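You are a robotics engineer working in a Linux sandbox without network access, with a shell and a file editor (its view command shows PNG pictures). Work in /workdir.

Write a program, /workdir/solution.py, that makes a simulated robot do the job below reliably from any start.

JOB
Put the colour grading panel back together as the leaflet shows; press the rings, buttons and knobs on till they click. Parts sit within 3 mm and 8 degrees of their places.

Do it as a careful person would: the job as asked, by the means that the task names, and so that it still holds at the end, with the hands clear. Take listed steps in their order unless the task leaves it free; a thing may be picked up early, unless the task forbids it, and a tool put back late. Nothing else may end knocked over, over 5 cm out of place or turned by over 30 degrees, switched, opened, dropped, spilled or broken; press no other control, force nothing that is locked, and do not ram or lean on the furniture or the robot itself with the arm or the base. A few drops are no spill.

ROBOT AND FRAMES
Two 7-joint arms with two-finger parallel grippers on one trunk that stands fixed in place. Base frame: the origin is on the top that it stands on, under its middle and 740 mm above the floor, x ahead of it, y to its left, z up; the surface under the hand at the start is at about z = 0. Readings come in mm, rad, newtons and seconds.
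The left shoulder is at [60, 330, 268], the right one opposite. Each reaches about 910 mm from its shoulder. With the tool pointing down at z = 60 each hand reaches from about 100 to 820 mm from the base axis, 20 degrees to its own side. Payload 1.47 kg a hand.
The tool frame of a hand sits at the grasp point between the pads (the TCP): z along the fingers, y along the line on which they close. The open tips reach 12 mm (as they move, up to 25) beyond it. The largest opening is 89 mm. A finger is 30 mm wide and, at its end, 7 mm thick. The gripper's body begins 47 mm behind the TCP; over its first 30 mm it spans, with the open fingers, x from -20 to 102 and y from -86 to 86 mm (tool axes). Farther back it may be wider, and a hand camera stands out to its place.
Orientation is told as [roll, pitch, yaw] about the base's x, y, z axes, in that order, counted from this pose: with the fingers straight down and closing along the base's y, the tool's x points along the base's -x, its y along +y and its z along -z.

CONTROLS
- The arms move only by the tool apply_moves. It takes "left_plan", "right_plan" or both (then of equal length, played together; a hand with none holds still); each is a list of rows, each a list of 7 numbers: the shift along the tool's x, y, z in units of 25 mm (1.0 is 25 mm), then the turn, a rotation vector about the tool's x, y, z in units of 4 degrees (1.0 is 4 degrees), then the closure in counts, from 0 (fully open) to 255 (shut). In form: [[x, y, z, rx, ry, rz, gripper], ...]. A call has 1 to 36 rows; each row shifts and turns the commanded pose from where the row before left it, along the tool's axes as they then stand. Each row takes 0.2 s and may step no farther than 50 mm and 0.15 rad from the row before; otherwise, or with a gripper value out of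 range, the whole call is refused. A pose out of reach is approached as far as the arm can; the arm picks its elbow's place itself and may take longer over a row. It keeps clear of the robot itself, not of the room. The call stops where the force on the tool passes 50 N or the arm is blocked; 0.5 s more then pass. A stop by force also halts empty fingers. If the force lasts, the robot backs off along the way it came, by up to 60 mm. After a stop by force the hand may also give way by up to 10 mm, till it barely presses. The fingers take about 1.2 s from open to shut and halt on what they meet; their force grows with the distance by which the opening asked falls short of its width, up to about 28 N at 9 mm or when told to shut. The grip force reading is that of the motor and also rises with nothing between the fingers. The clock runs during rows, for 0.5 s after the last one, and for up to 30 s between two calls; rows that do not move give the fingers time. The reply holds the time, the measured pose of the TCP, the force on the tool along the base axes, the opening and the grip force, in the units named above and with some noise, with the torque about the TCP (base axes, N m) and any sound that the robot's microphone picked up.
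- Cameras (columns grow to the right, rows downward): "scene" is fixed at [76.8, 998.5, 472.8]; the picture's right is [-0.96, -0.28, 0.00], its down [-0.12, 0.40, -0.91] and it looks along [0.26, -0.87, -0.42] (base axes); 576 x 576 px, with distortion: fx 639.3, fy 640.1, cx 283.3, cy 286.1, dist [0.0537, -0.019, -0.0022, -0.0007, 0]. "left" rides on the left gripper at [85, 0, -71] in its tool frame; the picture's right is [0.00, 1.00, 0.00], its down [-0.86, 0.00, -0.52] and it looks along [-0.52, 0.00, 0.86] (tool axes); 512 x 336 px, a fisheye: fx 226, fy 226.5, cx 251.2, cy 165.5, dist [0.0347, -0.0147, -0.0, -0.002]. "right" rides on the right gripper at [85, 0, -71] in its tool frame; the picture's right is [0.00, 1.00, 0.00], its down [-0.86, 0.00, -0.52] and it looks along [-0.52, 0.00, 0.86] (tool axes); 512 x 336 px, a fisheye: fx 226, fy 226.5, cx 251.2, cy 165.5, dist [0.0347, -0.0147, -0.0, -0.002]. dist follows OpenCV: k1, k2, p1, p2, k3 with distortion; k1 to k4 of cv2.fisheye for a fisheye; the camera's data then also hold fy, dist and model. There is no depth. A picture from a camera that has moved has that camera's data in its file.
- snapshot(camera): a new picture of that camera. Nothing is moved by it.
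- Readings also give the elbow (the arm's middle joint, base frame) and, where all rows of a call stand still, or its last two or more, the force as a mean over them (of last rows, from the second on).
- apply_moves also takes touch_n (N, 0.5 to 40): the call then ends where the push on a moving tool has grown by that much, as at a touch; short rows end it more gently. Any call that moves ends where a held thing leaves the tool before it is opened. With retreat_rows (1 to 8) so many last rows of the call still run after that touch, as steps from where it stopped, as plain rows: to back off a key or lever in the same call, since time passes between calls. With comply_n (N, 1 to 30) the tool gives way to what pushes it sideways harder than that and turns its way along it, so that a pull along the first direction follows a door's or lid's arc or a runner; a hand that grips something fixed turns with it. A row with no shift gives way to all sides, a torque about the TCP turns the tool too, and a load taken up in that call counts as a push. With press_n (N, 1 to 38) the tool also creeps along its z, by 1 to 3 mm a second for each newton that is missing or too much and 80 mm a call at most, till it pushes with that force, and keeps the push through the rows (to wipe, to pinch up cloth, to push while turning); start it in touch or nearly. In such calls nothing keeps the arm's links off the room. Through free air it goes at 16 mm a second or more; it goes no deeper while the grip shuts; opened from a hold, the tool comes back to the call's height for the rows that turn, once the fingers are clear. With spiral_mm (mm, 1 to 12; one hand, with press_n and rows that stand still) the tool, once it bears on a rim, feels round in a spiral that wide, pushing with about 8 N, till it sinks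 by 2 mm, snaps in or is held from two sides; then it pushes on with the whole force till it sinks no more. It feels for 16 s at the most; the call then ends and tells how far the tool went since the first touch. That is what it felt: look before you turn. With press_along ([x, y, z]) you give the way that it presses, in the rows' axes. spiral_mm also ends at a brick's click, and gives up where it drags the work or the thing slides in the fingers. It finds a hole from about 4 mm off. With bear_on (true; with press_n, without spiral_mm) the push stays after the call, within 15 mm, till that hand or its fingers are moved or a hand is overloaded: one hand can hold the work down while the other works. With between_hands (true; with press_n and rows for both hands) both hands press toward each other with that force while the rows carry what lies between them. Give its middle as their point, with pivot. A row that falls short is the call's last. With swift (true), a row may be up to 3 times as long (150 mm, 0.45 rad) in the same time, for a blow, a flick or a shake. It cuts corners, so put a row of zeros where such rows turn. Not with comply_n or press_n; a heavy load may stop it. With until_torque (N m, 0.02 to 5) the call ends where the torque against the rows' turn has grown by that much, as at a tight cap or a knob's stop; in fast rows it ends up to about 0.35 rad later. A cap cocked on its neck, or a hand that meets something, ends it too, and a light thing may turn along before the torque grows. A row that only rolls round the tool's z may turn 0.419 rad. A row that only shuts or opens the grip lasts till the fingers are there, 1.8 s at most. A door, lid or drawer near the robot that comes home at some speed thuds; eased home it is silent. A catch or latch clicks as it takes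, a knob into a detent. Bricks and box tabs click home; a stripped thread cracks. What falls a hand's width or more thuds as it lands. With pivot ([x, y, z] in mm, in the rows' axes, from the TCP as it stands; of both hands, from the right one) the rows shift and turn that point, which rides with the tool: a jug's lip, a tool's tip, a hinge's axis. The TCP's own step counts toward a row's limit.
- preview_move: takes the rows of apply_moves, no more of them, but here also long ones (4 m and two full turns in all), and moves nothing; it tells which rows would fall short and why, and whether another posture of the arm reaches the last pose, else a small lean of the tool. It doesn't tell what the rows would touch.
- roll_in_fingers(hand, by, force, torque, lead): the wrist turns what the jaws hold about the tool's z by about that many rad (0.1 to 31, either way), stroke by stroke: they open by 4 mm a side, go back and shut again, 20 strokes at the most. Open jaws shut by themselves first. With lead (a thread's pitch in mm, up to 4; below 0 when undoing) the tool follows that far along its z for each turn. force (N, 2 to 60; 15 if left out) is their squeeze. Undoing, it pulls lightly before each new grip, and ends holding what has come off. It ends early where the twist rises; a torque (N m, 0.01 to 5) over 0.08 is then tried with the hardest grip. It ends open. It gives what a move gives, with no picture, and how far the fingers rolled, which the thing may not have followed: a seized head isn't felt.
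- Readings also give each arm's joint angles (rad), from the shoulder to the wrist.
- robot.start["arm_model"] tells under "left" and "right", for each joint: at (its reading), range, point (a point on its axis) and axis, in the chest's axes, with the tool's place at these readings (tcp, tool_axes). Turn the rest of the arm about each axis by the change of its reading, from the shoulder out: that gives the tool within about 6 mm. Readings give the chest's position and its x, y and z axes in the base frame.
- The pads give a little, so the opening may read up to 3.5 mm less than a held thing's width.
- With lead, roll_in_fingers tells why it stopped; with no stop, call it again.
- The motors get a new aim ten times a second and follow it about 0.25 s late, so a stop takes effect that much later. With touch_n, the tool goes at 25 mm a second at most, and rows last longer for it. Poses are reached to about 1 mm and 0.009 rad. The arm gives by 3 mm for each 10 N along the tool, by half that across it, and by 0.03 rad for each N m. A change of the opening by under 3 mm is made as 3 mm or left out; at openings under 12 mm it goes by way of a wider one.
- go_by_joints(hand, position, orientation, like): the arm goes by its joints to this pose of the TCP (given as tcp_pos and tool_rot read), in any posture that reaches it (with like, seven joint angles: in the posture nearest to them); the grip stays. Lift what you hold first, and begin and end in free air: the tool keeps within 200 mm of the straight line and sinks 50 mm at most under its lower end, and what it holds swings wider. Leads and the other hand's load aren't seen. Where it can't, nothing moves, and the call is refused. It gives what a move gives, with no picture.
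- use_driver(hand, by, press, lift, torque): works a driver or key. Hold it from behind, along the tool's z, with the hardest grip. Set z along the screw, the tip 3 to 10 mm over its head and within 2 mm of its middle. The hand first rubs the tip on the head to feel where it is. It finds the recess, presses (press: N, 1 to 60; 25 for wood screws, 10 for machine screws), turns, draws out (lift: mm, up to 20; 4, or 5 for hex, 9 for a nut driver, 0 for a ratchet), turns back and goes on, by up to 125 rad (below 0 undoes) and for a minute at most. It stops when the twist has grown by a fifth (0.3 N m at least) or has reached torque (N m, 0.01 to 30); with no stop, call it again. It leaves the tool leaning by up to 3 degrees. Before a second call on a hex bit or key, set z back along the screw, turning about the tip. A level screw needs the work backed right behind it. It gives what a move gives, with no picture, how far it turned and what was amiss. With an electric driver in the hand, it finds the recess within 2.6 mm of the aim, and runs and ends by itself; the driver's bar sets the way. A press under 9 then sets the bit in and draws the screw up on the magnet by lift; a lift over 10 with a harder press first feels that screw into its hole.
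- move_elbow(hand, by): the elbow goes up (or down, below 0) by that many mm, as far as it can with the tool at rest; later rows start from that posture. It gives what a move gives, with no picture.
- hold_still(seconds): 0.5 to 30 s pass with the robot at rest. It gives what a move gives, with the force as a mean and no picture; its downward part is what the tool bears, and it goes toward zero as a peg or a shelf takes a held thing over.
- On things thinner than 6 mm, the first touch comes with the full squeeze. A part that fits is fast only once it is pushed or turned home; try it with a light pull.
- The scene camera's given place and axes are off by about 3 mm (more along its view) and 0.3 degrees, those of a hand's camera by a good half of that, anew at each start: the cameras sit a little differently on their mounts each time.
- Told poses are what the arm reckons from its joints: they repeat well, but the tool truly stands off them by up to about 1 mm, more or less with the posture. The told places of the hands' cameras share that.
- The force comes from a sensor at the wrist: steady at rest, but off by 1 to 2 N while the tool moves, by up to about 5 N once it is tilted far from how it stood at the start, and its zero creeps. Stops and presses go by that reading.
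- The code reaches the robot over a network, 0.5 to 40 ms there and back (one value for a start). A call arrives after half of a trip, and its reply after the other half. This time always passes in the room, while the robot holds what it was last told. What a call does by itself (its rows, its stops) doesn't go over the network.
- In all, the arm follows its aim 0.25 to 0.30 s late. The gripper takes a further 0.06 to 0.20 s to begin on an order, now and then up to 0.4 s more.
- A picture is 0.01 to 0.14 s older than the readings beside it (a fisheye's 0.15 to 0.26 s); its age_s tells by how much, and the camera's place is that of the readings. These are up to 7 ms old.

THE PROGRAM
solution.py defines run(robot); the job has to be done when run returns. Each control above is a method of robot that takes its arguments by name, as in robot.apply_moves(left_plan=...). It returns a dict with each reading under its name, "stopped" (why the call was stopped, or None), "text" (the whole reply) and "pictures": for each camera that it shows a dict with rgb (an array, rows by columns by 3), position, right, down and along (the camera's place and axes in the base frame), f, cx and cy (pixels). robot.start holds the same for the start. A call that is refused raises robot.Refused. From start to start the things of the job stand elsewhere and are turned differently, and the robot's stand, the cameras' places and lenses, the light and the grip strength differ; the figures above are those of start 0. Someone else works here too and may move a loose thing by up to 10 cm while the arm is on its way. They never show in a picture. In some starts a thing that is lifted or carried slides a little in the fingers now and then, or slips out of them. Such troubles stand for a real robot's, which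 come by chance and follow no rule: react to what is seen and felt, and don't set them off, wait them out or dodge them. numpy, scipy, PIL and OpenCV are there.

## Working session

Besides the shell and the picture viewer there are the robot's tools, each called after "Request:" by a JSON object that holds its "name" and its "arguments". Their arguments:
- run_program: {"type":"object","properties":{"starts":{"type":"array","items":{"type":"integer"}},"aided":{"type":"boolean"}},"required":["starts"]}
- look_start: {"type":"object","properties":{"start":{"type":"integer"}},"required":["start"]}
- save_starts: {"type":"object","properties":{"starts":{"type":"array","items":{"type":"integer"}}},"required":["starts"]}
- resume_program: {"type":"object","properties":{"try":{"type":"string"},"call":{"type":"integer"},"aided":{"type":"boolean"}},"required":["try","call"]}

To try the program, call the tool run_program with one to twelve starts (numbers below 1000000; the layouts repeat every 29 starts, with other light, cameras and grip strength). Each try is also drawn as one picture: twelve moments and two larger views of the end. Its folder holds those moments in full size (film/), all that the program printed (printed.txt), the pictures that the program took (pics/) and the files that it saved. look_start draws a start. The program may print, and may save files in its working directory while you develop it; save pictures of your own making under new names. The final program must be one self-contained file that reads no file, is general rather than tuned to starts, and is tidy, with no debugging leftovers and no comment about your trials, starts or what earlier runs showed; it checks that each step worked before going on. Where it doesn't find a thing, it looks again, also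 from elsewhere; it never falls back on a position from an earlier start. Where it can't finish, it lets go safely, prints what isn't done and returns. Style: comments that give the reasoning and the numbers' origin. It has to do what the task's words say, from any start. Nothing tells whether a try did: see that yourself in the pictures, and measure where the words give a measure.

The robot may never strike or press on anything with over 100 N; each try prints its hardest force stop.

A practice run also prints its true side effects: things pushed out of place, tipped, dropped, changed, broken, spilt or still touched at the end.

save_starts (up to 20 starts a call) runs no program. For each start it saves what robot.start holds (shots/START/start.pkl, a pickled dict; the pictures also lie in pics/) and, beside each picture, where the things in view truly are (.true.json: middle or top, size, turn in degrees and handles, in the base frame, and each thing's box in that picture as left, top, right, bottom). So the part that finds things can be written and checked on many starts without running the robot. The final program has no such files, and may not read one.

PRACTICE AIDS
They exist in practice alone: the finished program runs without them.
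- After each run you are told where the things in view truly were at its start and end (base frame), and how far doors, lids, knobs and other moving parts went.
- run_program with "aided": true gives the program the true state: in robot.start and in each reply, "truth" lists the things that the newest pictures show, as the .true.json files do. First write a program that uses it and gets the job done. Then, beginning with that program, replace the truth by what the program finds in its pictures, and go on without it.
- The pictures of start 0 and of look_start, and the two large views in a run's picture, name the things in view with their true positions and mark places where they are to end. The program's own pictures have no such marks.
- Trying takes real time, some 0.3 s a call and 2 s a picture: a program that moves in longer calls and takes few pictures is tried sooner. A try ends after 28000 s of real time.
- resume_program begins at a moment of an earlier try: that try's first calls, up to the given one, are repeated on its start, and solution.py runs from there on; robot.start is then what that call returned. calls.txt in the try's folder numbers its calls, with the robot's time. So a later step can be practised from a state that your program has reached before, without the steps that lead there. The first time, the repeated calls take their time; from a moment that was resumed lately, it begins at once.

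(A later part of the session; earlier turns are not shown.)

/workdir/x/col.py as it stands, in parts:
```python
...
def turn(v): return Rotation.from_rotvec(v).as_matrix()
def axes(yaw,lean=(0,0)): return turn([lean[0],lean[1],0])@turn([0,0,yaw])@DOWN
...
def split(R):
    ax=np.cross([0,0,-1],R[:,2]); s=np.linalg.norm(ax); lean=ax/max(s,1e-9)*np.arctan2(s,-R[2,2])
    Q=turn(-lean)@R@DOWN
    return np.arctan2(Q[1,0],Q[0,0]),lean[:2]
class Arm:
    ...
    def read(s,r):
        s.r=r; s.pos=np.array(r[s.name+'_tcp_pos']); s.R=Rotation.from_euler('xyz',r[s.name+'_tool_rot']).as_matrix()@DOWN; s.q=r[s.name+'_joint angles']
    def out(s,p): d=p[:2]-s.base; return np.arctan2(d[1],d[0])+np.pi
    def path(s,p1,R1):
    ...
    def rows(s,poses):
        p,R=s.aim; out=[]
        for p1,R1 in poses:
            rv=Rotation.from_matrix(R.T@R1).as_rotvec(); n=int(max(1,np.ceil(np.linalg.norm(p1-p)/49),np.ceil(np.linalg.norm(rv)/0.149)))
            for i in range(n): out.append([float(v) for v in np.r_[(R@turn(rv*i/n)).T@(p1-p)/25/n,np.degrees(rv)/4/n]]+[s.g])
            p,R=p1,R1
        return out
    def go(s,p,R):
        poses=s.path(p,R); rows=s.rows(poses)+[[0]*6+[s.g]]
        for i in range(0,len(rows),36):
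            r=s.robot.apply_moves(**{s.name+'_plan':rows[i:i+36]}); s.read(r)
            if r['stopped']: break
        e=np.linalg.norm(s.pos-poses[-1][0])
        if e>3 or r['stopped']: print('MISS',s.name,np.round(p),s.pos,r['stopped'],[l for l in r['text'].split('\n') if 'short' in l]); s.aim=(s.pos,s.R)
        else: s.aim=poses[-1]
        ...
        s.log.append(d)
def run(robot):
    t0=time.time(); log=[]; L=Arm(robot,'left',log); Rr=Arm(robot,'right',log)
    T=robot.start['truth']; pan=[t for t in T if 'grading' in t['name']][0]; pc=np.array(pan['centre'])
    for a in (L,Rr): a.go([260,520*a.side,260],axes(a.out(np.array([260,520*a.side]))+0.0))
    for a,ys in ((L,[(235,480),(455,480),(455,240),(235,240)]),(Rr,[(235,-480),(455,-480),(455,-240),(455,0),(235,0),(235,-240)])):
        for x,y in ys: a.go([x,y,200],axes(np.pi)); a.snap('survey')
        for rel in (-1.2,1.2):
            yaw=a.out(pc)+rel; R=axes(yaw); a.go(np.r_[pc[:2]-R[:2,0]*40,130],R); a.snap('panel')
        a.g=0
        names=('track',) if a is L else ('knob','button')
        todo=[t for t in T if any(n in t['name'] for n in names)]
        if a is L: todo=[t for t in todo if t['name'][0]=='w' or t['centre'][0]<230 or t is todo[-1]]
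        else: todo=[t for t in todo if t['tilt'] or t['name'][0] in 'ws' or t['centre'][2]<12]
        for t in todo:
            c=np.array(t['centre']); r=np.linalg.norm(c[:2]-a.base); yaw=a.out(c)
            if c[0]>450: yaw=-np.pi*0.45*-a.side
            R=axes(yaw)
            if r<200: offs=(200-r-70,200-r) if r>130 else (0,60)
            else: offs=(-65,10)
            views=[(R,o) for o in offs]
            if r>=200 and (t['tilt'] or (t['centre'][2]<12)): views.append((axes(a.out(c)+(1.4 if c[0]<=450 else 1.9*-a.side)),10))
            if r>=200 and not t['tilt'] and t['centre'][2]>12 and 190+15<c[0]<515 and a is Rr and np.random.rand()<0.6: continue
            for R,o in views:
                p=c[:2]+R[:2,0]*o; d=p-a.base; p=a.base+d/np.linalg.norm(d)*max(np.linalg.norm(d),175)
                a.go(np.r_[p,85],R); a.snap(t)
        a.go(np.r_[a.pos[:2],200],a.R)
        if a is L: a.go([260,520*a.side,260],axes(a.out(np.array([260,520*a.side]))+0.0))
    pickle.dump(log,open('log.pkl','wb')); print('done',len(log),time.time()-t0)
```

Request:
{"name": "run_program", "arguments": {"starts": [0,2,3,4,5,6,9,11,17,18,19,23], "aided": true}}

```text
start 0: the program ran to its end; ended at 89 s after 73 calls; force stops 0; side effects: none; picture: runs/008_start0/film.png
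truly, at the start (base frame, mm): grading panel middle [340.0, 200.0, 33.0], turned -90.0 degrees; teal trackball middle [190.0, 347.0, 32.0], turned -168.0 degrees; white trackball middle [445.0, 445.0, 33.0], turned -90.0 degrees; orange trackball middle [196.0, 252.0, 32.0], turned 94.0 degrees; trackball ring middle [285.0, 518.0, 17.0], turned 96.0 degrees; trackball ring middle [360.0, 445.0, 17.0], turned -90.0 degrees; trackball ring middle [450.0, 535.0, 17.0], turned -90.0 degrees; silver panel knob middle [387.0, -156.0, 19.0], turned -28.0 degrees; silver panel knob middle [523.0, -129.0, 19.0], turned -106.0 degrees; red panel knob middle [540.0, -91.0, 10.0], turned 87.0 degrees; green panel knob middle [167.0, -15.0, 10.0], turned 87.0 degrees; blue panel knob middle [378.0, -99.0, 19.0], turned 26.0 degrees; silver panel knob middle [394.0, -202.0, 19.0], turned -29.0 degrees; white panel button middle [219.0, -53.0, 16.0], turned 98.0 degrees; yellow panel button middle [274.0, -32.0, 16.0], turned 8.0 degrees; red panel button middle [138.0, -194.0, 6.0], turned -82.0 degrees
truly, at the end (base frame, mm): grading panel middle [340.0, 200.0, 33.0], turned -90.0 degrees; teal trackball middle [190.0, 347.0, 32.0], turned -168.0 degrees; white trackball middle [445.0, 445.0, 33.0], turned -90.0 degrees; orange trackball middle [196.0, 252.0, 32.0], turned 94.0 degrees; trackball ring middle [285.0, 518.0, 17.0], turned 96.0 degrees; trackball ring middle [360.0, 445.0, 17.0], turned -90.0 degrees; trackball ring middle [450.0, 535.0, 17.0], turned -90.0 degrees; silver panel knob middle [387.0, -156.0, 19.0], turned -28.0 degrees; silver panel knob middle [523.0, -129.0, 19.0], turned -106.0 degrees; red panel knob middle [540.0, -91.0, 10.0], turned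 87.0 degrees; green panel knob middle [167.0, -15.0, 10.0], turned 87.0 degrees; blue panel knob middle [378.0, -99.0, 19.0], turned 26.0 degrees; silver panel knob middle [394.0, -202.0, 19.0], turned -29.0 degrees; white panel button middle [219.0, -53.0, 16.0], turned 98.0 degrees; yellow panel button middle [274.0, -32.0, 16.0], turned 8.0 degrees; red panel button middle [138.0, -194.0, 6.0], turned -82.0 degrees
MISS right [ 147. -178.   85.] [ 156.3 -162.4   85.3] None ["right hand out of reach, approached as far as the arm can: row 4 (row 4: the arm would meet the robot's body; short by 19.0 mm and 0.0 rad)"]
done 34 226.64828896522522

start 2: the program ran to its end; ended at 85 s after 63 calls; force stops 0; side effects: none; picture: runs/008_start2/film.png
truly, at the start (base frame, mm): grading panel middle [340.0, 0.0, 33.0], turned -90.0 degrees; teal trackball middle [360.0, 335.0, 33.0], turned -90.0 degrees; white trackball middle [445.0, 245.0, 33.0], turned -90.0 degrees; orange trackball middle [223.0, 222.0, 32.0], turned -21.0 degrees; trackball ring middle [270.0, 335.0, 17.0], turned -90.0 degrees; trackball ring middle [360.0, 245.0, 17.0], turned -90.0 degrees; trackball ring middle [462.0, 345.0, 17.0], turned -73.0 degrees; silver panel knob middle [447.0, -372.0, 19.0], turned -163.0 degrees; silver panel knob middle [483.0, -263.0, 19.0], turned 33.0 degrees; red panel knob middle [357.0, -232.0, 19.0], turned -164.0 degrees; green panel knob middle [231.0, -356.0, 19.0], turned 88.0 degrees; blue panel knob middle [491.0, -330.0, 19.0], turned 127.0 degrees; silver panel knob middle [402.0, -343.0, 19.0], turned 79.0 degrees; white panel button middle [184.0, -427.0, 11.0], turned -106.0 degrees; yellow panel button middle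 [245.0, -223.0, 16.0], turned -118.0 degrees; red panel button middle [305.0, -454.0, 6.0], turned -147.0 degrees
truly, at the end (base frame, mm): grading panel middle [340.0, 0.0, 33.0], turned -90.0 degrees; teal trackball middle [360.0, 335.0, 33.0], turned -90.0 degrees; white trackball middle [445.0, 245.0, 33.0], turned -90.0 degrees; orange trackball middle [223.0, 222.0, 32.0], turned -21.0 degrees; trackball ring middle [270.0, 335.0, 17.0], turned -90.0 degrees; trackball ring middle [360.0, 245.0, 17.0], turned -90.0 degrees; trackball ring middle [462.0, 345.0, 17.0], turned -73.0 degrees; silver panel knob middle [447.0, -372.0, 19.0], turned -163.0 degrees; silver panel knob middle [483.0, -263.0, 19.0], turned 33.0 degrees; red panel knob middle [357.0, -232.0, 19.0], turned -164.0 degrees; green panel knob middle [231.0, -356.0, 19.0], turned 88.0 degrees; blue panel knob middle [491.0, -330.0, 19.0], turned 127.0 degrees; silver panel knob middle [402.0, -343.0, 19.0], turned 79.0 degrees; white panel button middle [184.0, -427.0, 11.0], turned -106.0 degrees; yellow panel button middle [245.0, -223.0, 16.0], turned -118.0 degrees; red panel button middle [305.0, -454.0, 6.0], turned -147.0 degrees
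done 29 210.95628786087036

start 3: the program ran to its end; ended at 74 s after 53 calls; force stops 0; side effects: none; picture: runs/008_start3/film.png
truly, at the start (base frame, mm): grading panel middle [403.0, 89.0, 33.0], turned 101.0 degrees; teal trackball middle [360.0, 435.0, 33.0], turned -90.0 degrees; white trackball middle [445.0, 345.0, 33.0], turned -90.0 degrees; orange trackball middle [63.0, 234.0, 22.0], turned 178.0 degrees; trackball ring middle [284.0, 428.0, 17.0], turned -49.0 degrees; trackball ring middle [360.0, 345.0, 17.0], turned -90.0 degrees; trackball ring middle [435.0, 445.0, 17.0], turned 102.0 degrees; silver panel knob middle [435.0, -187.0, 19.0], turned 167.0 degrees; silver panel knob middle [492.0, -311.0, 19.0], turned -38.0 degrees; red panel knob middle [416.0, -291.0, 19.0], turned 35.0 degrees; green panel knob middle [248.0, -287.0, 19.0], turned -14.0 degrees; blue panel knob middle [410.0, -135.0, 19.0], turned 150.0 degrees; silver panel knob middle [473.0, -247.0, 19.0], turned 2.0 degrees; white panel button middle [218.0, -209.0, 16.0], turned 138.0 degrees; yellow panel button middle [193.0, -268.0, 16.0], turned 8.0 degrees; red panel button middle [308.0, -309.0, 16.0], turned -29.0 degrees
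truly, at the end (base frame, mm): grading panel middle [403.0, 89.0, 33.0], turned 101.0 degrees; teal trackball middle [360.0, 435.0, 33.0], turned -90.0 degrees; white trackball middle [445.0, 345.0, 33.0], turned -90.0 degrees; trackball ring middle [284.0, 428.0, 17.0], turned -49.0 degrees; trackball ring middle [360.0, 345.0, 17.0], turned -90.0 degrees; trackball ring middle [435.0, 445.0, 17.0], turned 102.0 degrees; silver panel knob middle [435.0, -187.0, 19.0], turned 167.0 degrees; silver panel knob middle [492.0, -311.0, 19.0], turned -38.0 degrees; red panel knob middle [416.0, -291.0, 19.0], turned 35.0 degrees; green panel knob middle [248.0, -287.0, 19.0], turned -14.0 degrees; blue panel knob middle [410.0, -135.0, 19.0], turned 150.0 degrees; silver panel knob middle [473.0, -247.0, 19.0], turned 2.0 degrees; white panel button middle [218.0, -209.0, 16.0], turned 138.0 degrees; yellow panel button middle [193.0, -268.0, 16.0], turned 8.0 degrees; red panel button middle [308.0, -309.0, 16.0], turned -29.0 degrees; green panel button middle [105.0, -209.0, 6.0], turned -5.0 degrees
MISS right [ 199. -224.   85.] [ 223.2 -223.5   84.9] None ["right hand out of reach, approached as far as the arm can: row 8 (row 8: the arm would meet the robot's body; short by 25.0 mm and 0.087 rad)"]
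done 24 178.43534517288208

start 4: the program ran to its end; ended at 85 s after 67 calls; force stops 0; side effects: none; picture: runs/008_start4/film.png
truly, at the start (base frame, mm): grading panel middle [360.0, 139.0, 33.0], turned -87.0 degrees; teal trackball middle [360.0, 485.0, 33.0], turned -90.0 degrees; white trackball middle [445.0, 395.0, 33.0], turned -90.0 degrees; orange trackball middle [275.0, 395.0, 33.0], turned -90.0 degrees; trackball ring middle [198.0, 290.0, 17.0], turned -44.0 degrees; trackball ring middle [360.0, 395.0, 17.0], turned -90.0 degrees; trackball ring middle [450.0, 485.0, 17.0], turned -90.0 degrees; silver panel knob middle [395.0, -191.0, 19.0], turned -161.0 degrees; silver panel knob middle [376.0, -92.0, 19.0], turned -98.0 degrees; red panel knob middle [418.0, -296.0, 10.0], turned 3.0 degrees; green panel knob middle [285.0, -133.0, 19.0], turned -116.0 degrees; blue panel knob middle [463.0, -278.0, 10.0], turned 180.0 degrees; silver panel knob middle [471.0, -104.0, 19.0], turned -26.0 degrees; white panel button middle [81.0, -161.0, 6.0], turned 61.0 degrees; yellow panel button middle [184.0, -74.0, 13.0], turned 56.0 degrees; red panel button middle [296.0, -188.0, 16.0], turned 39.0 degrees
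truly, at the end (base frame, mm): grading panel middle [360.0, 139.0, 33.0], turned -87.0 degrees; teal trackball middle [360.0, 485.0, 33.0], turned -90.0 degrees; white trackball middle [445.0, 395.0, 33.0], turned -90.0 degrees; orange trackball middle [275.0, 395.0, 33.0], turned -90.0 degrees; trackball ring middle [198.0, 290.0, 17.0], turned -44.0 degrees; trackball ring middle [360.0, 395.0, 17.0], turned -90.0 degrees; trackball ring middle [450.0, 485.0, 17.0], turned -90.0 degrees; silver panel knob middle [395.0, -191.0, 19.0], turned -161.0 degrees; silver panel knob middle [376.0, -92.0, 19.0], turned -98.0 degrees; red panel knob middle [418.0, -296.0, 10.0], turned 3.0 degrees; green panel knob middle [285.0, -133.0, 19.0], turned -116.0 degrees; blue panel knob middle [463.0, -278.0, 10.0], turned 180.0 degrees; silver panel knob middle [471.0, -104.0, 19.0], turned -26.0 degrees; white panel button middle [81.0, -161.0, 6.0], turned 61.0 degrees; yellow panel button middle [184.0, -74.0, 13.0], turned 56.0 degrees; red panel button middle [296.0, -188.0, 16.0], turned 39.0 degrees
done 31 185.9209930896759

start 5: the program ran to its end; ended at 73 s after 57 calls; force stops 0; side effects: none; picture: runs/008_start5/film.png
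truly, at the start (base frame, mm): grading panel middle [339.0, 40.0, 33.0], turned -15.0 degrees; teal trackball middle [360.0, 335.0, 33.0], turned -90.0 degrees; white trackball middle [445.0, 245.0, 33.0], turned -90.0 degrees; orange trackball middle [275.0, 245.0, 33.0], turned -90.0 degrees; trackball ring middle [270.0, 335.0, 17.0], turned -90.0 degrees; trackball ring middle [360.0, 245.0, 17.0], turned -90.0 degrees; trackball ring middle [450.0, 335.0, 17.0], turned -90.0 degrees; silver panel knob middle [473.0, -324.0, 19.0], turned -20.0 degrees; silver panel knob middle [341.0, -336.0, 19.0], turned 117.0 degrees; red panel knob middle [348.0, -294.0, 19.0], turned -140.0 degrees; green panel knob middle [276.0, -349.0, 19.0], turned -168.0 degrees; blue panel knob middle [501.0, -248.0, 19.0], turned 146.0 degrees; silver panel knob middle [437.0, -387.0, 19.0], turned 11.0 degrees; white panel button middle [223.0, -330.0, 16.0], turned 175.0 degrees; yellow panel button middle [116.0, -451.0, 6.0], turned -83.0 degrees; red panel button middle [237.0, -258.0, 16.0], turned 15.0 degrees
truly, at the end (base frame, mm): grading panel middle [339.0, 40.0, 33.0], turned -15.0 degrees; teal trackball middle [360.0, 335.0, 33.0], turned -90.0 degrees; white trackball middle [445.0, 245.0, 33.0], turned -90.0 degrees; orange trackball middle [275.0, 245.0, 33.0], turned -90.0 degrees; trackball ring middle [270.0, 335.0, 17.0], turned -90.0 degrees; trackball ring middle [360.0, 245.0, 17.0], turned -90.0 degrees; trackball ring middle [450.0, 335.0, 17.0], turned -90.0 degrees; silver panel knob middle [473.0, -324.0, 19.0], turned -20.0 degrees; silver panel knob middle [341.0, -336.0, 19.0], turned 117.0 degrees; red panel knob middle [348.0, -294.0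, 19.0], turned -140.0 degrees; green panel knob middle [276.0, -349.0, 19.0], turned -168.0 degrees; blue panel knob middle [501.0, -248.0, 19.0], turned 146.0 degrees; silver panel knob middle [437.0, -387.0, 19.0], turned 11.0 degrees; white panel button middle [223.0, -330.0, 16.0], turned 175.0 degrees; yellow panel button middle [116.0, -451.0, 6.0], turned -83.0 degrees; red panel button middle [237.0, -258.0, 16.0], turned 15.0 degrees
done 26 183.03600025177002

start 6: the program ran to its end; ended at 70 s after 51 calls; force stops 0; side effects: none; picture: runs/008_start6/film.png
truly, at the start (base frame, mm): grading panel middle [340.0, 100.0, 33.0], turned -90.0 degrees; teal trackball middle [360.0, 435.0, 33.0], turned -90.0 degrees; white trackball middle [445.0, 345.0, 33.0], turned -90.0 degrees; orange trackball middle [191.0, 173.0, 32.0], turned -28.0 degrees; trackball ring middle [270.0, 435.0, 17.0], turned -90.0 degrees; trackball ring middle [360.0, 345.0, 17.0], turned -90.0 degrees; trackball ring middle [450.0, 435.0, 17.0], turned -90.0 degrees; silver panel knob middle [398.0, -152.0, 19.0], turned -17.0 degrees; silver panel knob middle [545.0, -234.0, 10.0], turned 90.0 degrees; red panel knob middle [480.0, -262.0, 19.0], turned 114.0 degrees; green panel knob middle [200.0, -160.0, 19.0], turned 2.0 degrees; blue panel knob middle [507.0, -142.0, 19.0], turned 51.0 degrees; silver panel knob middle [471.0, -199.0, 19.0], turned -20.0 degrees; white panel button middle [267.0, -162.0, 16.0], turned 175.0 degrees; yellow panel button middle [303.0, -123.0, 16.0], turned -8.0 degrees; red panel button middle [236.0, -294.0, 16.0], turned 132.0 degrees
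truly, at the end (base frame, mm): grading panel middle [340.0, 100.0, 33.0], turned -90.0 degrees; teal trackball middle [360.0, 435.0, 33.0], turned -90.0 degrees; white trackball middle [445.0, 345.0, 33.0], turned -90.0 degrees; orange trackball middle [191.0, 173.0, 32.0], turned -28.0 degrees; trackball ring middle [270.0, 435.0, 17.0], turned -90.0 degrees; trackball ring middle [360.0, 345.0, 17.0], turned -90.0 degrees; trackball ring middle [450.0, 435.0, 17.0], turned -90.0 degrees; silver panel knob middle [398.0, -152.0, 19.0], turned -17.0 degrees; silver panel knob middle [545.0, -234.0, 10.0], turned 90.0 degrees; red panel knob middle [480.0, -262.0, 19.0], turned 114.0 degrees; green panel knob middle [200.0, -160.0, 19.0], turned 2.0 degrees; blue panel knob middle [507.0, -142.0, 19.0], turned 51.0 degrees; silver panel knob middle [471.0, -199.0, 19.0], turned -20.0 degrees; white panel button middle [267.0, -162.0, 16.0], turned 175.0 degrees; yellow panel button middle [303.0, -123.0, 16.0], turned -8.0 degrees; red panel button middle [236.0, -294.0, 16.0], turned 132.0 degrees
done 23 173.77872943878174

start 9: the program ran to its end; ended at 79 s after 61 calls; force stops 0; side effects: none; picture: runs/008_start9/film.png
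truly, at the start (base frame, mm): grading panel middle [359.0, 152.0, 33.0], turned 97.0 degrees; teal trackball middle [234.0, 484.0, 32.0], turned 56.0 degrees; white trackball middle [396.0, 392.0, 33.0], turned -91.0 degrees; orange trackball middle [171.0, 252.0, 32.0], turned 63.0 degrees; trackball ring middle [126.0, 168.0, 14.0], turned -90.0 degrees; trackball ring middle [311.0, 393.0, 17.0], turned -91.0 degrees; trackball ring middle [403.0, 482.0, 17.0], turned -91.0 degrees; silver panel knob middle [440.0, -175.0, 19.0], turned -90.0 degrees; silver panel knob middle [377.0, -140.0, 19.0], turned -84.0 degrees; red panel knob middle [284.0, -214.0, 19.0], turned -92.0 degrees; green panel knob middle [162.0, -205.0, 19.0], turned 166.0 degrees; blue panel knob middle [392.0, -262.0, 19.0], turned -112.0 degrees; silver panel knob middle [314.0, -151.0, 19.0], turned 23.0 degrees; white panel button middle [158.0, -98.0, 16.0], turned 164.0 degrees; yellow panel button middle [234.0, -146.0, 16.0], turned -40.0 degrees; red panel button middle [136.0, -54.0, 16.0], turned -79.0 degrees
truly, at the end (base frame, mm): grading panel middle [359.0, 152.0, 33.0], turned 97.0 degrees; teal trackball middle [234.0, 484.0, 32.0], turned 56.0 degrees; white trackball middle [396.0, 392.0, 33.0], turned -91.0 degrees; orange trackball middle [171.0, 252.0, 32.0], turned 63.0 degrees; trackball ring middle [126.0, 168.0, 14.0], turned -90.0 degrees; trackball ring middle [311.0, 393.0, 17.0], turned -91.0 degrees; trackball ring middle [403.0, 482.0, 17.0], turned -91.0 degrees; silver panel knob middle [440.0, -175.0, 19.0], turned -90.0 degrees; silver panel knob middle [377.0, -140.0, 19.0], turned -84.0 degrees; red panel knob middle [284.0, -214.0, 19.0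], turned -92.0 degrees; green panel knob middle [162.0, -205.0, 19.0], turned 166.0 degrees; blue panel knob middle [392.0, -262.0, 19.0], turned -112.0 degrees; silver panel knob middle [314.0, -151.0, 19.0], turned 23.0 degrees; white panel button middle [158.0, -98.0, 16.0], turned 164.0 degrees; yellow panel button middle [234.0, -146.0, 16.0], turned -40.0 degrees; red panel button middle [136.0, -54.0, 16.0], turned -79.0 degrees
done 28 175.50083184242249

start 11: the program ran to its end; ended at 95 s after 75 calls; force stops 0; side effects: none; picture: runs/008_start11/film.png
truly, at the start (base frame, mm): grading panel middle [335.0, 133.0, 32.0], turned 0.0 degrees; teal trackball middle [360.0, 435.0, 33.0], turned -90.0 degrees; white trackball middle [445.0, 345.0, 33.0], turned -90.0 degrees; orange trackball middle [246.0, 312.0, 32.0], turned 1.0 degrees; trackball ring middle [270.0, 435.0, 17.0], turned -90.0 degrees; trackball ring middle [360.0, 345.0, 17.0], turned -90.0 degrees; trackball ring middle [450.0, 435.0, 17.0], turned -90.0 degrees; silver panel knob middle [378.0, -345.0, 10.0], turned -2.0 degrees; silver panel knob middle [494.0, -187.0, 19.0], turned -53.0 degrees; red panel knob middle [437.0, -306.0, 19.0], turned 66.0 degrees; green panel knob middle [166.0, -233.0, 9.0], turned 168.0 degrees; blue panel knob middle [516.0, -134.0, 19.0], turned -46.0 degrees; silver panel knob middle [341.0, -313.0, 19.0], turned -20.0 degrees; white panel button middle [275.0, -302.0, 16.0], turned 28.0 degrees; yellow panel button middle [117.0, -136.0, 6.0], turned -175.0 degrees; red panel button middle [162.0, -128.0, 6.0], turned -36.0 degrees
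truly, at the end (base frame, mm): grading panel middle [335.0, 133.0, 32.0], turned 0.0 degrees; teal trackball middle [360.0, 435.0, 33.0], turned -90.0 degrees; white trackball middle [445.0, 345.0, 33.0], turned -90.0 degrees; orange trackball middle [246.0, 312.0, 32.0], turned 1.0 degrees; trackball ring middle [270.0, 435.0, 17.0], turned -90.0 degrees; trackball ring middle [360.0, 345.0, 17.0], turned -90.0 degrees; trackball ring middle [450.0, 435.0, 17.0], turned -90.0 degrees; silver panel knob middle [378.0, -345.0, 10.0], turned -2.0 degrees; silver panel knob middle [494.0, -187.0, 19.0], turned -53.0 degrees; red panel knob middle [437.0, -306.0, 19.0], turned 66.0 degrees; green panel knob middle [166.0, -233.0, 9.0], turned 168.0 degrees; silver panel knob middle [341.0, -313.0, 19.0], turned -20.0 degrees; white panel button middle [275.0, -302.0, 16.0], turned 28.0 degrees; yellow panel button middle [117.0, -136.0, 6.0], turned -175.0 degrees; red panel button middle [162.0, -128.0, 6.0], turned -36.0 degrees; green panel button middle [303.0, -259.0, 16.0], turned 131.0 degrees
done 35 195.48502135276794

start 17: the program ran to its end; ended at 86 s after 61 calls; force stops 0; side effects: none; picture: runs/008_start17/film.png
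truly, at the start (base frame, mm): grading panel middle [340.0, 100.0, 33.0], turned -90.0 degrees; teal trackball middle [360.0, 435.0, 33.0], turned -90.0 degrees; white trackball middle [445.0, 345.0, 33.0], turned -90.0 degrees; orange trackball middle [275.0, 345.0, 33.0], turned -90.0 degrees; trackball ring middle [270.0, 435.0, 17.0], turned -90.0 degrees; trackball ring middle [360.0, 345.0, 17.0], turned -90.0 degrees; trackball ring middle [443.0, 448.0, 17.0], turned 29.0 degrees; silver panel knob middle [466.0, -121.0, 19.0], turned 72.0 degrees; silver panel knob middle [337.0, -344.0, 10.0], turned -4.0 degrees; red panel knob middle [387.0, -275.0, 19.0], turned -91.0 degrees; green panel knob middle [165.0, -118.0, 10.0], turned 91.0 degrees; blue panel knob middle [499.0, -272.0, 19.0], turned 74.0 degrees; silver panel knob middle [508.0, -171.0, 19.0], turned -47.0 degrees; white panel button middle [242.0, -304.0, 16.0], turned -29.0 degrees; yellow panel button middle [305.0, -206.0, 16.0], turned -94.0 degrees; red panel button middle [265.0, -171.0, 16.0], turned 108.0 degrees
truly, at the end (base frame, mm): grading panel middle [340.0, 100.0, 33.0], turned -90.0 degrees; teal trackball middle [360.0, 435.0, 33.0], turned -90.0 degrees; white trackball middle [445.0, 345.0, 33.0], turned -90.0 degrees; orange trackball middle [275.0, 345.0, 33.0], turned -90.0 degrees; trackball ring middle [270.0, 435.0, 17.0], turned -90.0 degrees; trackball ring middle [360.0, 345.0, 17.0], turned -90.0 degrees; trackball ring middle [443.0, 448.0, 17.0], turned 29.0 degrees; silver panel knob middle [466.0, -121.0, 19.0], turned 72.0 degrees; silver panel knob middle [337.0, -344.0, 10.0], turned -4.0 degrees; red panel knob middle [387.0, -275.0, 19.0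], turned -91.0 degrees; green panel knob middle [165.0, -118.0, 10.0], turned 91.0 degrees; blue panel knob middle [499.0, -272.0, 19.0], turned 74.0 degrees; silver panel knob middle [508.0, -171.0, 19.0], turned -47.0 degrees; white panel button middle [242.0, -304.0, 16.0], turned -29.0 degrees; yellow panel button middle [305.0, -206.0, 16.0], turned -94.0 degrees; red panel button middle [265.0, -171.0, 16.0], turned 108.0 degrees
done 28 176.93370962142944

start 18: the program ran to its end; ended at 79 s after 59 calls; force stops 0; side effects: none; picture: runs/008_start18/film.png
truly, at the start (base frame, mm): grading panel middle [340.0, 100.0, 33.0], turned -90.0 degrees; teal trackball middle [360.0, 435.0, 33.0], turned -90.0 degrees; white trackball middle [445.0, 345.0, 33.0], turned -90.0 degrees; orange trackball middle [237.0, 324.0, 32.0], turned -40.0 degrees; trackball ring middle [270.0, 435.0, 17.0], turned -90.0 degrees; trackball ring middle [360.0, 345.0, 17.0], turned -90.0 degrees; trackball ring middle [183.0, 232.0, 15.0], turned -104.0 degrees; silver panel knob middle [480.0, -154.0, 19.0], turned -152.0 degrees; silver panel knob middle [522.0, -223.0, 19.0], turned -57.0 degrees; red panel knob middle [527.0, -139.0, 19.0], turned -133.0 degrees; green panel knob middle [270.0, -351.0, 9.0], turned 60.0 degrees; blue panel knob middle [446.0, -233.0, 19.0], turned 99.0 degrees; silver panel knob middle [368.0, -231.0, 19.0], turned -43.0 degrees; white panel button middle [185.0, -330.0, 10.0], turned 158.0 degrees; yellow panel button middle [219.0, -274.0, 16.0], turned -171.0 degrees; red panel button middle [136.0, -199.0, 6.0], turned -126.0 degrees
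truly, at the end (base frame, mm): grading panel middle [340.0, 100.0, 33.0], turned -90.0 degrees; teal trackball middle [360.0, 435.0, 33.0], turned -90.0 degrees; white trackball middle [445.0, 345.0, 33.0], turned -90.0 degrees; orange trackball middle [237.0, 324.0, 32.0], turned -40.0 degrees; trackball ring middle [270.0, 435.0, 17.0], turned -90.0 degrees; trackball ring middle [360.0, 345.0, 17.0], turned -90.0 degrees; trackball ring middle [183.0, 232.0, 15.0], turned -104.0 degrees; silver panel knob middle [480.0, -154.0, 19.0], turned -152.0 degrees; silver panel knob middle [522.0, -223.0, 19.0], turned -57.0 degrees; red panel knob middle [527.0, -139.0, 19.0], turned -133.0 degrees; green panel knob middle [270.0, -351.0, 9.0], turned 60.0 degrees; blue panel knob middle [446.0, -233.0, 19.0], turned 99.0 degrees; silver panel knob middle [368.0, -231.0, 19.0], turned -43.0 degrees; white panel button middle [185.0, -330.0, 10.0], turned 158.0 degrees; yellow panel button middle [219.0, -274.0, 16.0], turned -171.0 degrees; red panel button middle [136.0, -199.0, 6.0], turned -126.0 degrees
done 27 191.9864993095398

start 19: the program ran to its end; ended at 96 s after 71 calls; force stops 0; side effects: none; picture: runs/008_start19/film.png
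truly, at the start (base frame, mm): grading panel middle [339.0, -53.0, 33.0], turned -176.0 degrees; teal trackball middle [360.0, 235.0, 33.0], turned -90.0 degrees; white trackball middle [445.0, 145.0, 33.0], turned -90.0 degrees; orange trackball middle [215.0, 130.0, 32.0], turned -152.0 degrees; trackball ring middle [270.0, 235.0, 17.0], turned -90.0 degrees; trackball ring middle [360.0, 145.0, 17.0], turned -90.0 degrees; trackball ring middle [434.0, 253.0, 17.0], turned -100.0 degrees; silver panel knob middle [484.0, -505.0, 19.0], turned -157.0 degrees; silver panel knob middle [382.0, -394.0, 19.0], turned -77.0 degrees; red panel knob middle [510.0, -398.0, 19.0], turned -25.0 degrees; green panel knob middle [173.0, -418.0, 9.0], turned -72.0 degrees; blue panel knob middle [406.0, -499.0, 19.0], turned 157.0 degrees; silver panel knob middle [458.0, -365.0, 19.0], turned -110.0 degrees; white panel button middle [297.0, -486.0, 16.0], turned -19.0 degrees; yellow panel button middle [253.0, -568.0, 6.0], turned 34.0 degrees; red panel button middle [99.0, -500.0, 6.0], turned 160.0 degrees
truly, at the end (base frame, mm): grading panel middle [339.0, -53.0, 33.0], turned -176.0 degrees; teal trackball middle [360.0, 235.0, 33.0], turned -90.0 degrees; white trackball middle [445.0, 145.0, 33.0], turned -90.0 degrees; orange trackball middle [215.0, 130.0, 32.0], turned -152.0 degrees; trackball ring middle [270.0, 235.0, 17.0], turned -90.0 degrees; trackball ring middle [360.0, 145.0, 17.0], turned -90.0 degrees; trackball ring middle [434.0, 253.0, 17.0], turned -100.0 degrees; silver panel knob middle [484.0, -505.0, 19.0], turned -157.0 degrees; silver panel knob middle [382.0, -394.0, 19.0], turned -77.0 degrees; red panel knob middle [510.0,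 -398.0, 19.0], turned -25.0 degrees; green panel knob middle [173.0, -418.0, 9.0], turned -72.0 degrees; blue panel knob middle [406.0, -499.0, 19.0], turned 157.0 degrees; silver panel knob middle [458.0, -365.0, 19.0], turned -110.0 degrees; white panel button middle [297.0, -486.0, 16.0], turned -19.0 degrees; yellow panel button middle [253.0, -568.0, 6.0], turned 34.0 degrees; red panel button middle [99.0, -500.0, 6.0], turned 160.0 degrees
done 33 228.6794948577881

start 23: the program ran to its end; ended at 83 s after 61 calls; force stops 0; side effects: none; picture: runs/008_start23/film.png
truly, at the start (base frame, mm): grading panel middle [340.0, 0.0, 33.0], turned -90.0 degrees; teal trackball middle [360.0, 335.0, 33.0], turned -90.0 degrees; white trackball middle [445.0, 245.0, 33.0], turned -90.0 degrees; orange trackball middle [211.0, 220.0, 32.0], turned -15.0 degrees; trackball ring middle [270.0, 335.0, 17.0], turned -90.0 degrees; trackball ring middle [360.0, 245.0, 17.0], turned -90.0 degrees; trackball ring middle [450.0, 335.0, 17.0], turned -90.0 degrees; silver panel knob middle [351.0, -400.0, 19.0], turned -37.0 degrees; silver panel knob middle [397.0, -355.0, 19.0], turned 9.0 degrees; red panel knob middle [495.0, -246.0, 19.0], turned -25.0 degrees; green panel knob middle [312.0, -390.0, 19.0], turned 6.0 degrees; blue panel knob middle [461.0, -376.0, 19.0], turned 1.0 degrees; silver panel knob middle [553.0, -337.0, 10.0], turned -95.0 degrees; white panel button middle [275.0, -457.0, 6.0], turned 125.0 degrees; yellow panel button middle [202.0, -310.0, 16.0], turned -26.0 degrees; red panel button middle [218.0, -362.0, 16.0], turned 38.0 degrees
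truly, at the end (base frame, mm): grading panel middle [340.0, 0.0, 33.0], turned -90.0 degrees; teal trackball middle [360.0, 335.0, 33.0], turned -90.0 degrees; white trackball middle [445.0, 245.0, 33.0], turned -90.0 degrees; orange trackball middle [211.0, 220.0, 32.0], turned -15.0 degrees; trackball ring middle [270.0, 335.0, 17.0], turned -90.0 degrees; trackball ring middle [360.0, 245.0, 17.0], turned -90.0 degrees; trackball ring middle [450.0, 335.0, 17.0], turned -90.0 degrees; silver panel knob middle [351.0, -400.0, 19.0], turned -37.0 degrees; silver panel knob middle [397.0, -355.0, 19.0], turned 9.0 degrees; red panel knob middle [495.0, -246.0, 19.0], turned -25.0 degrees; green panel knob middle [312.0, -390.0, 19.0], turned 6.0 degrees; blue panel knob middle [461.0, -376.0, 19.0], turned 1.0 degrees; silver panel knob middle [553.0, -337.0, 10.0], turned -95.0 degrees; white panel button middle [275.0, -457.0, 6.0], turned 125.0 degrees; yellow panel button middle [202.0, -310.0, 16.0], turned -26.0 degrees; red panel button middle [218.0, -362.0, 16.0], turned 38.0 degrees
done 28 197.63898134231567
```

```bash
cd /workdir; python3 - <<'E'
s=open('x/col.py').read()
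s=s[:s.index('def run(robot)')]
open('x/arm0.py','w').write(s)
s+='''
def pv(a,poses):
    p,R=a.aim; rows=[]
    for p1,R1 in poses:
        rows.append([float(v) for v in np.r_[R.T@(p1-p)/25,np.degrees(Rotation.from_matrix(R.T@R1).as_rotvec())/4]]+[a.g]); p,R=p1,R1
    r=a.robot.preview_move(**{a.name+'_plan':rows}); return r['text']
def code(t):
    if 'fall short' not in t: return 'ok'
    c='B' if 'body' in t else 'S' if 'stretched' in t else 'I' if 'itself' in t else 'j'+t.split('joint ')[1][0] if 'joint ' in t else '?'
    if c=='?': print(t)
    return c+('' if 'no clear posture' in t else '+')
def run(robot):
    log=[]; a=Arm(robot,'right',log); L=Arm(robot,'left',log)
    L.go([260,520,260],axes(L.out(np.array([260,520]))))
    az=np.radians(50); u=np.array([np.cos(az),np.sin(az),0]); b=np.r_[a.base,0]
    a.g=cnt=140
    a.go(b+u*300+[0,0,150],axes(az+np.pi)); print(a.q)
    t0=time.time(); seen=set()
    for r in (100,120,145,175,205):
        print('r',r,'  lean outward 0 15 30 45')
        for psi in (45,90,135,180,225,270,315):
            row=[]
            for lean in (0,15,30,45):
                R=axes(az+np.radians(psi),np.cross([0,0,1],u)[:2]*np.radians(lean))
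                tip=b+u*r+[0,0,3]; p=tip-R[:,2]*24
                poses=a.path(b+u*300+[0,0,150],R)[2::3]+[(b+u*300+[0,0,150],R),(p-R[:,2]*70,R),(p,R)]
                t=pv(a,poses); row.append(code(t))
                if code(t) not in seen: seen.add(code(t)); print(t)
            print('  psi',psi,row)
    print(time.time()-t0)
    for w in ([380,-200],[330,-60],[450,-330]):
        w=np.array(w); az=a.out(w)-np.pi; row=[]
        for psi in range(30,360,30):
            R0=axes(az+np.radians(psi)); R=R0@turn([0,np.radians(62),0])
            if R[2,0]<0: R=R0@turn([0,-np.radians(62),0])
            p=np.r_[w,25]-R[:,2]*18
            poses=a.path(np.r_[w,130],R0)[2::3]+[(np.r_[w,130],R0),(p+[0,0,50],R),(p,R)]
            row.append((psi,code(pv(a,poses))))
        print(w,row)
'''
open('solution.py','w').write(s)
E
```

```text
(no output)
```

Request:
{"name": "run_program", "arguments": {"starts": [0]}}

```text
start 0: the program ran to its end; ended at 15 s after 175 calls; force stops 0; side effects: none; picture: runs/009_start0/film.png
truly, at the start (base frame, mm): grading panel middle [340.0, 200.0, 33.0], turned -90.0 degrees; teal trackball middle [190.0, 347.0, 32.0], turned -168.0 degrees; white trackball middle [445.0, 445.0, 33.0], turned -90.0 degrees; orange trackball middle [196.0, 252.0, 32.0], turned 94.0 degrees; trackball ring middle [285.0, 518.0, 17.0], turned 96.0 degrees; trackball ring middle [360.0, 445.0, 17.0], turned -90.0 degrees; trackball ring middle [450.0, 535.0, 17.0], turned -90.0 degrees; silver panel knob middle [387.0, -156.0, 19.0], turned -28.0 degrees; silver panel knob middle [523.0, -129.0, 19.0], turned -106.0 degrees; red panel knob middle [540.0, -91.0, 10.0], turned 87.0 degrees; green panel knob middle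 [167.0, -15.0, 10.0], turned 87.0 degrees; blue panel knob middle [378.0, -99.0, 19.0], turned 26.0 degrees; silver panel knob middle [394.0, -202.0, 19.0], turned -29.0 degrees; white panel button middle [219.0, -53.0, 16.0], turned 98.0 degrees; yellow panel button middle [274.0, -32.0, 16.0], turned 8.0 degrees; red panel button middle [138.0, -194.0, 6.0], turned -82.0 degrees
truly, at the end (base frame, mm): grading panel middle [340.0, 200.0, 33.0], turned -90.0 degrees; teal trackball middle [190.0, 347.0, 32.0], turned -168.0 degrees; white trackball middle [445.0, 445.0, 33.0], turned -90.0 degrees; orange trackball middle [196.0, 252.0, 32.0], turned 94.0 degrees; trackball ring middle [285.0, 518.0, 17.0], turned 96.0 degrees; trackball ring middle [360.0, 445.0, 17.0], turned -90.0 degrees; trackball ring middle [450.0, 535.0, 17.0], turned -90.0 degrees; silver panel knob middle [387.0, -156.0, 19.0], turned -28.0 degrees; silver panel knob middle [523.0, -129.0, 19.0], turned -106.0 degrees; red panel knob middle [540.0, -91.0, 10.0], turned 87.0 degrees; green panel knob middle [167.0, -15.0, 10.0], turned 87.0 degrees; blue panel knob middle [378.0, -99.0, 19.0], turned 26.0 degrees; silver panel knob middle [394.0, -202.0, 19.0], turned -29.0 degrees; white panel button middle [219.0, -53.0, 16.0], turned 98.0 degrees; yellow panel button middle [274.0, -32.0, 16.0], turned 8.0 degrees; red panel button middle [138.0, -194.0, 6.0], turned -82.0 degrees
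rad; no clear posture reaches the last pose from here)
right hand would fall short: row 7 (row 7: the arm would meet the robot's body; short by 58.0 mm and 0.0 rad; no clear posture reaches the last pose from here)
  psi 90 ['j2', 'B', 'B', 'ok']
  psi 135 ['j2', 'B', 'ok', 'ok']
right hand would fall short: row 3 (row 3: the arm would meet the robot's body; short by 10.0 mm and 0.0 rad; another posture of the arm reaches the last pose)
  psi 180 ['j2', 'B+', 'ok', 'ok']
  psi 225 ['j2', 'B+', 'ok', 'ok']
  psi 270 ['j4', 'B', 'B', 'ok']
  psi 315 ['j2', 'B', 'ok', 'ok']
r 120   lean outward 0 15 30 45
  psi 45 ['j4', 'ok', 'ok', 'ok']
  psi 90 ['j2', 'B', 'ok', 'ok']
  psi 135 ['j2', 'ok', 'ok', 'ok']
  psi 180 ['j2', 'ok', 'ok', 'ok']
right hand would fall short: row 4, 5 (row 4: joint 2, 4 at its end (1 is at the shoulder); short by 19.0 mm and 0.0 rad; another posture of the arm reaches the last pose)
  psi 225 ['j2+', 'ok', 'ok', 'ok']
  psi 270 ['j2', 'B', 'ok', 'ok']
  psi 315 ['j2', 'ok', 'ok', 'ok']
r 145   lean outward 0 15 30 45
right hand would fall short: row 7, 8 (row 7: joint 4, 7 at its end (1 is at the shoulder); short by 8.0 mm and 0.0 rad; another posture of the arm reaches the last pose)
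  psi 45 ['j4+', 'ok', 'ok', 'ok']
  psi 90 ['j2', 'ok', 'ok', 'ok']
  psi 135 ['j2+', 'ok', 'ok', 'ok']
  psi 180 ['j2+', 'ok', 'ok', 'ok']
  psi 225 ['j2+', 'ok', 'ok', 'ok']
  psi 270 ['j2', 'ok', 'ok', 'ok']
  psi 315 ['j2+', 'ok', 'ok', 'ok']
r 175   lean outward 0 15 30 45
  psi 45 ['j4+', 'ok', 'ok', 'ok']
  psi 90 ['B', 'ok', 'ok', 'ok']
  psi 135 ['B', 'ok', 'ok', 'ok']
  psi 180 ['B+', 'ok', 'ok', 'ok']
  psi 225 ['B+', 'ok', 'ok', 'ok']
  psi 270 ['B+', 'ok', 'ok', 'ok']
  psi 315 ['B+', 'ok', 'ok', 'ok']
r 205   lean outward 0 15 30 45
  psi 45 ['ok', 'ok', 'ok', 'ok']
  psi 90 ['ok', 'ok', 'ok', 'ok']
  psi 135 ['ok', 'ok', 'ok', 'ok']
  psi 180 ['ok', 'ok', 'ok', 'ok']
  psi 225 ['ok', 'ok', 'ok', 'ok']
  psi 270 ['ok', 'ok', 'ok', 'ok']
  psi 315 ['ok', 'ok', 'ok', 'ok']
38.87195038795471
[ 380 -200] [(30, 'ok'), (60, 'ok'), (90, 'ok'), (120, 'ok'), (150, 'ok'), (180, 'j5'), (210, 'ok'), (240, 'ok'), (270, 'ok'), (300, 'ok'), (330, 'ok')]
[330 -60] [(30, 'ok'), (60, 'ok'), (90, 'ok'), (120, 'ok'), (150, 'ok'), (180, 'j6+'), (210, 'ok'), (240, 'ok'), (270, 'ok'), (300, 'ok'), (330, 'ok')]
[ 450 -330] [(30, 'ok'), (60, 'ok'), (90, 'ok'), (120, 'ok'), (150, 'ok'), (180, 'ok'), (210, 'ok'), (240, 'ok'), (270, 'ok'), (300, 'ok'), (330, 'ok')]
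```

```bash
cd /workdir; cut -c1-260 runs/009_start0/printed.txt | head -32
```

```text
[0.429, -0.536, 0.445, 2.726, 0.276, 0.93, -0.225]
r 100   lean outward 0 15 30 45
right hand would fall short: row 7, 8 (row 7: joint 4, 7 at its end (1 is at the shoulder); short by 46.0 mm and 0.0 rad; no clear posture reaches the last pose from here)
every row is in reach
  psi 45 ['j4', 'j4', 'ok', 'ok']
right hand would fall short: row 6, 7 (row 6: joint 2, 4 at its end (1 is at the shoulder); short by 38.0 mm and 0.0 rad; no clear posture reaches the last pose from here)
right hand would fall short: row 7 (row 7: the arm would meet the robot's body; short by 58.0 mm and 0.0 rad; no clear posture reaches the last pose from here)
  psi 90 ['j2', 'B', 'B', 'ok']
  psi 135 ['j2', 'B', 'ok', 'ok']
right hand would fall short: row 3 (row 3: the arm would meet the robot's body; short by 10.0 mm and 0.0 rad; another posture of the arm reaches the last pose)
  psi 180 ['j2', 'B+', 'ok', 'ok']
  psi 225 ['j2', 'B+', 'ok', 'ok']
  psi 270 ['j4', 'B', 'B', 'ok']
  psi 315 ['j2', 'B', 'ok', 'ok']
r 120   lean outward 0 15 30 45
  psi 45 ['j4', 'ok', 'ok', 'ok']
  psi 90 ['j2', 'B', 'ok', 'ok']
  psi 135 ['j2', 'ok', 'ok', 'ok']
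  psi 180 ['j2', 'ok', 'ok', 'ok']
right hand would fall short: row 4, 5 (row 4: joint 2, 4 at its end (1 is at the shoulder); short by 19.0 mm and 0.0 rad; another posture of the arm reaches the last pose)
  psi 225 ['j2+', 'ok', 'ok', 'ok']
  psi 270 ['j2', 'B', 'ok', 'ok']
  psi 315 ['j2', 'ok', 'ok', 'ok']
r 145   lean outward 0 15 30 45
right hand would fall short: row 7, 8 (row 7: joint 4, 7 at its end (1 is at the shoulder); short by 8.0 mm and 0.0 rad; another posture of the arm reaches the last pose)
  psi 45 ['j4+', 'ok', 'ok', 'ok']
  psi 90 ['j2', 'ok', 'ok', 'ok']
  psi 135 ['j2+', 'ok', 'ok', 'ok']
  psi 180 ['j2+', 'ok', 'ok', 'ok']
  psi 225 ['j2+', 'ok', 'ok', 'ok']
  psi 270 ['j2', 'ok', 'ok', 'ok']
  psi 315 ['j2+', 'ok', 'ok', 'ok']
```

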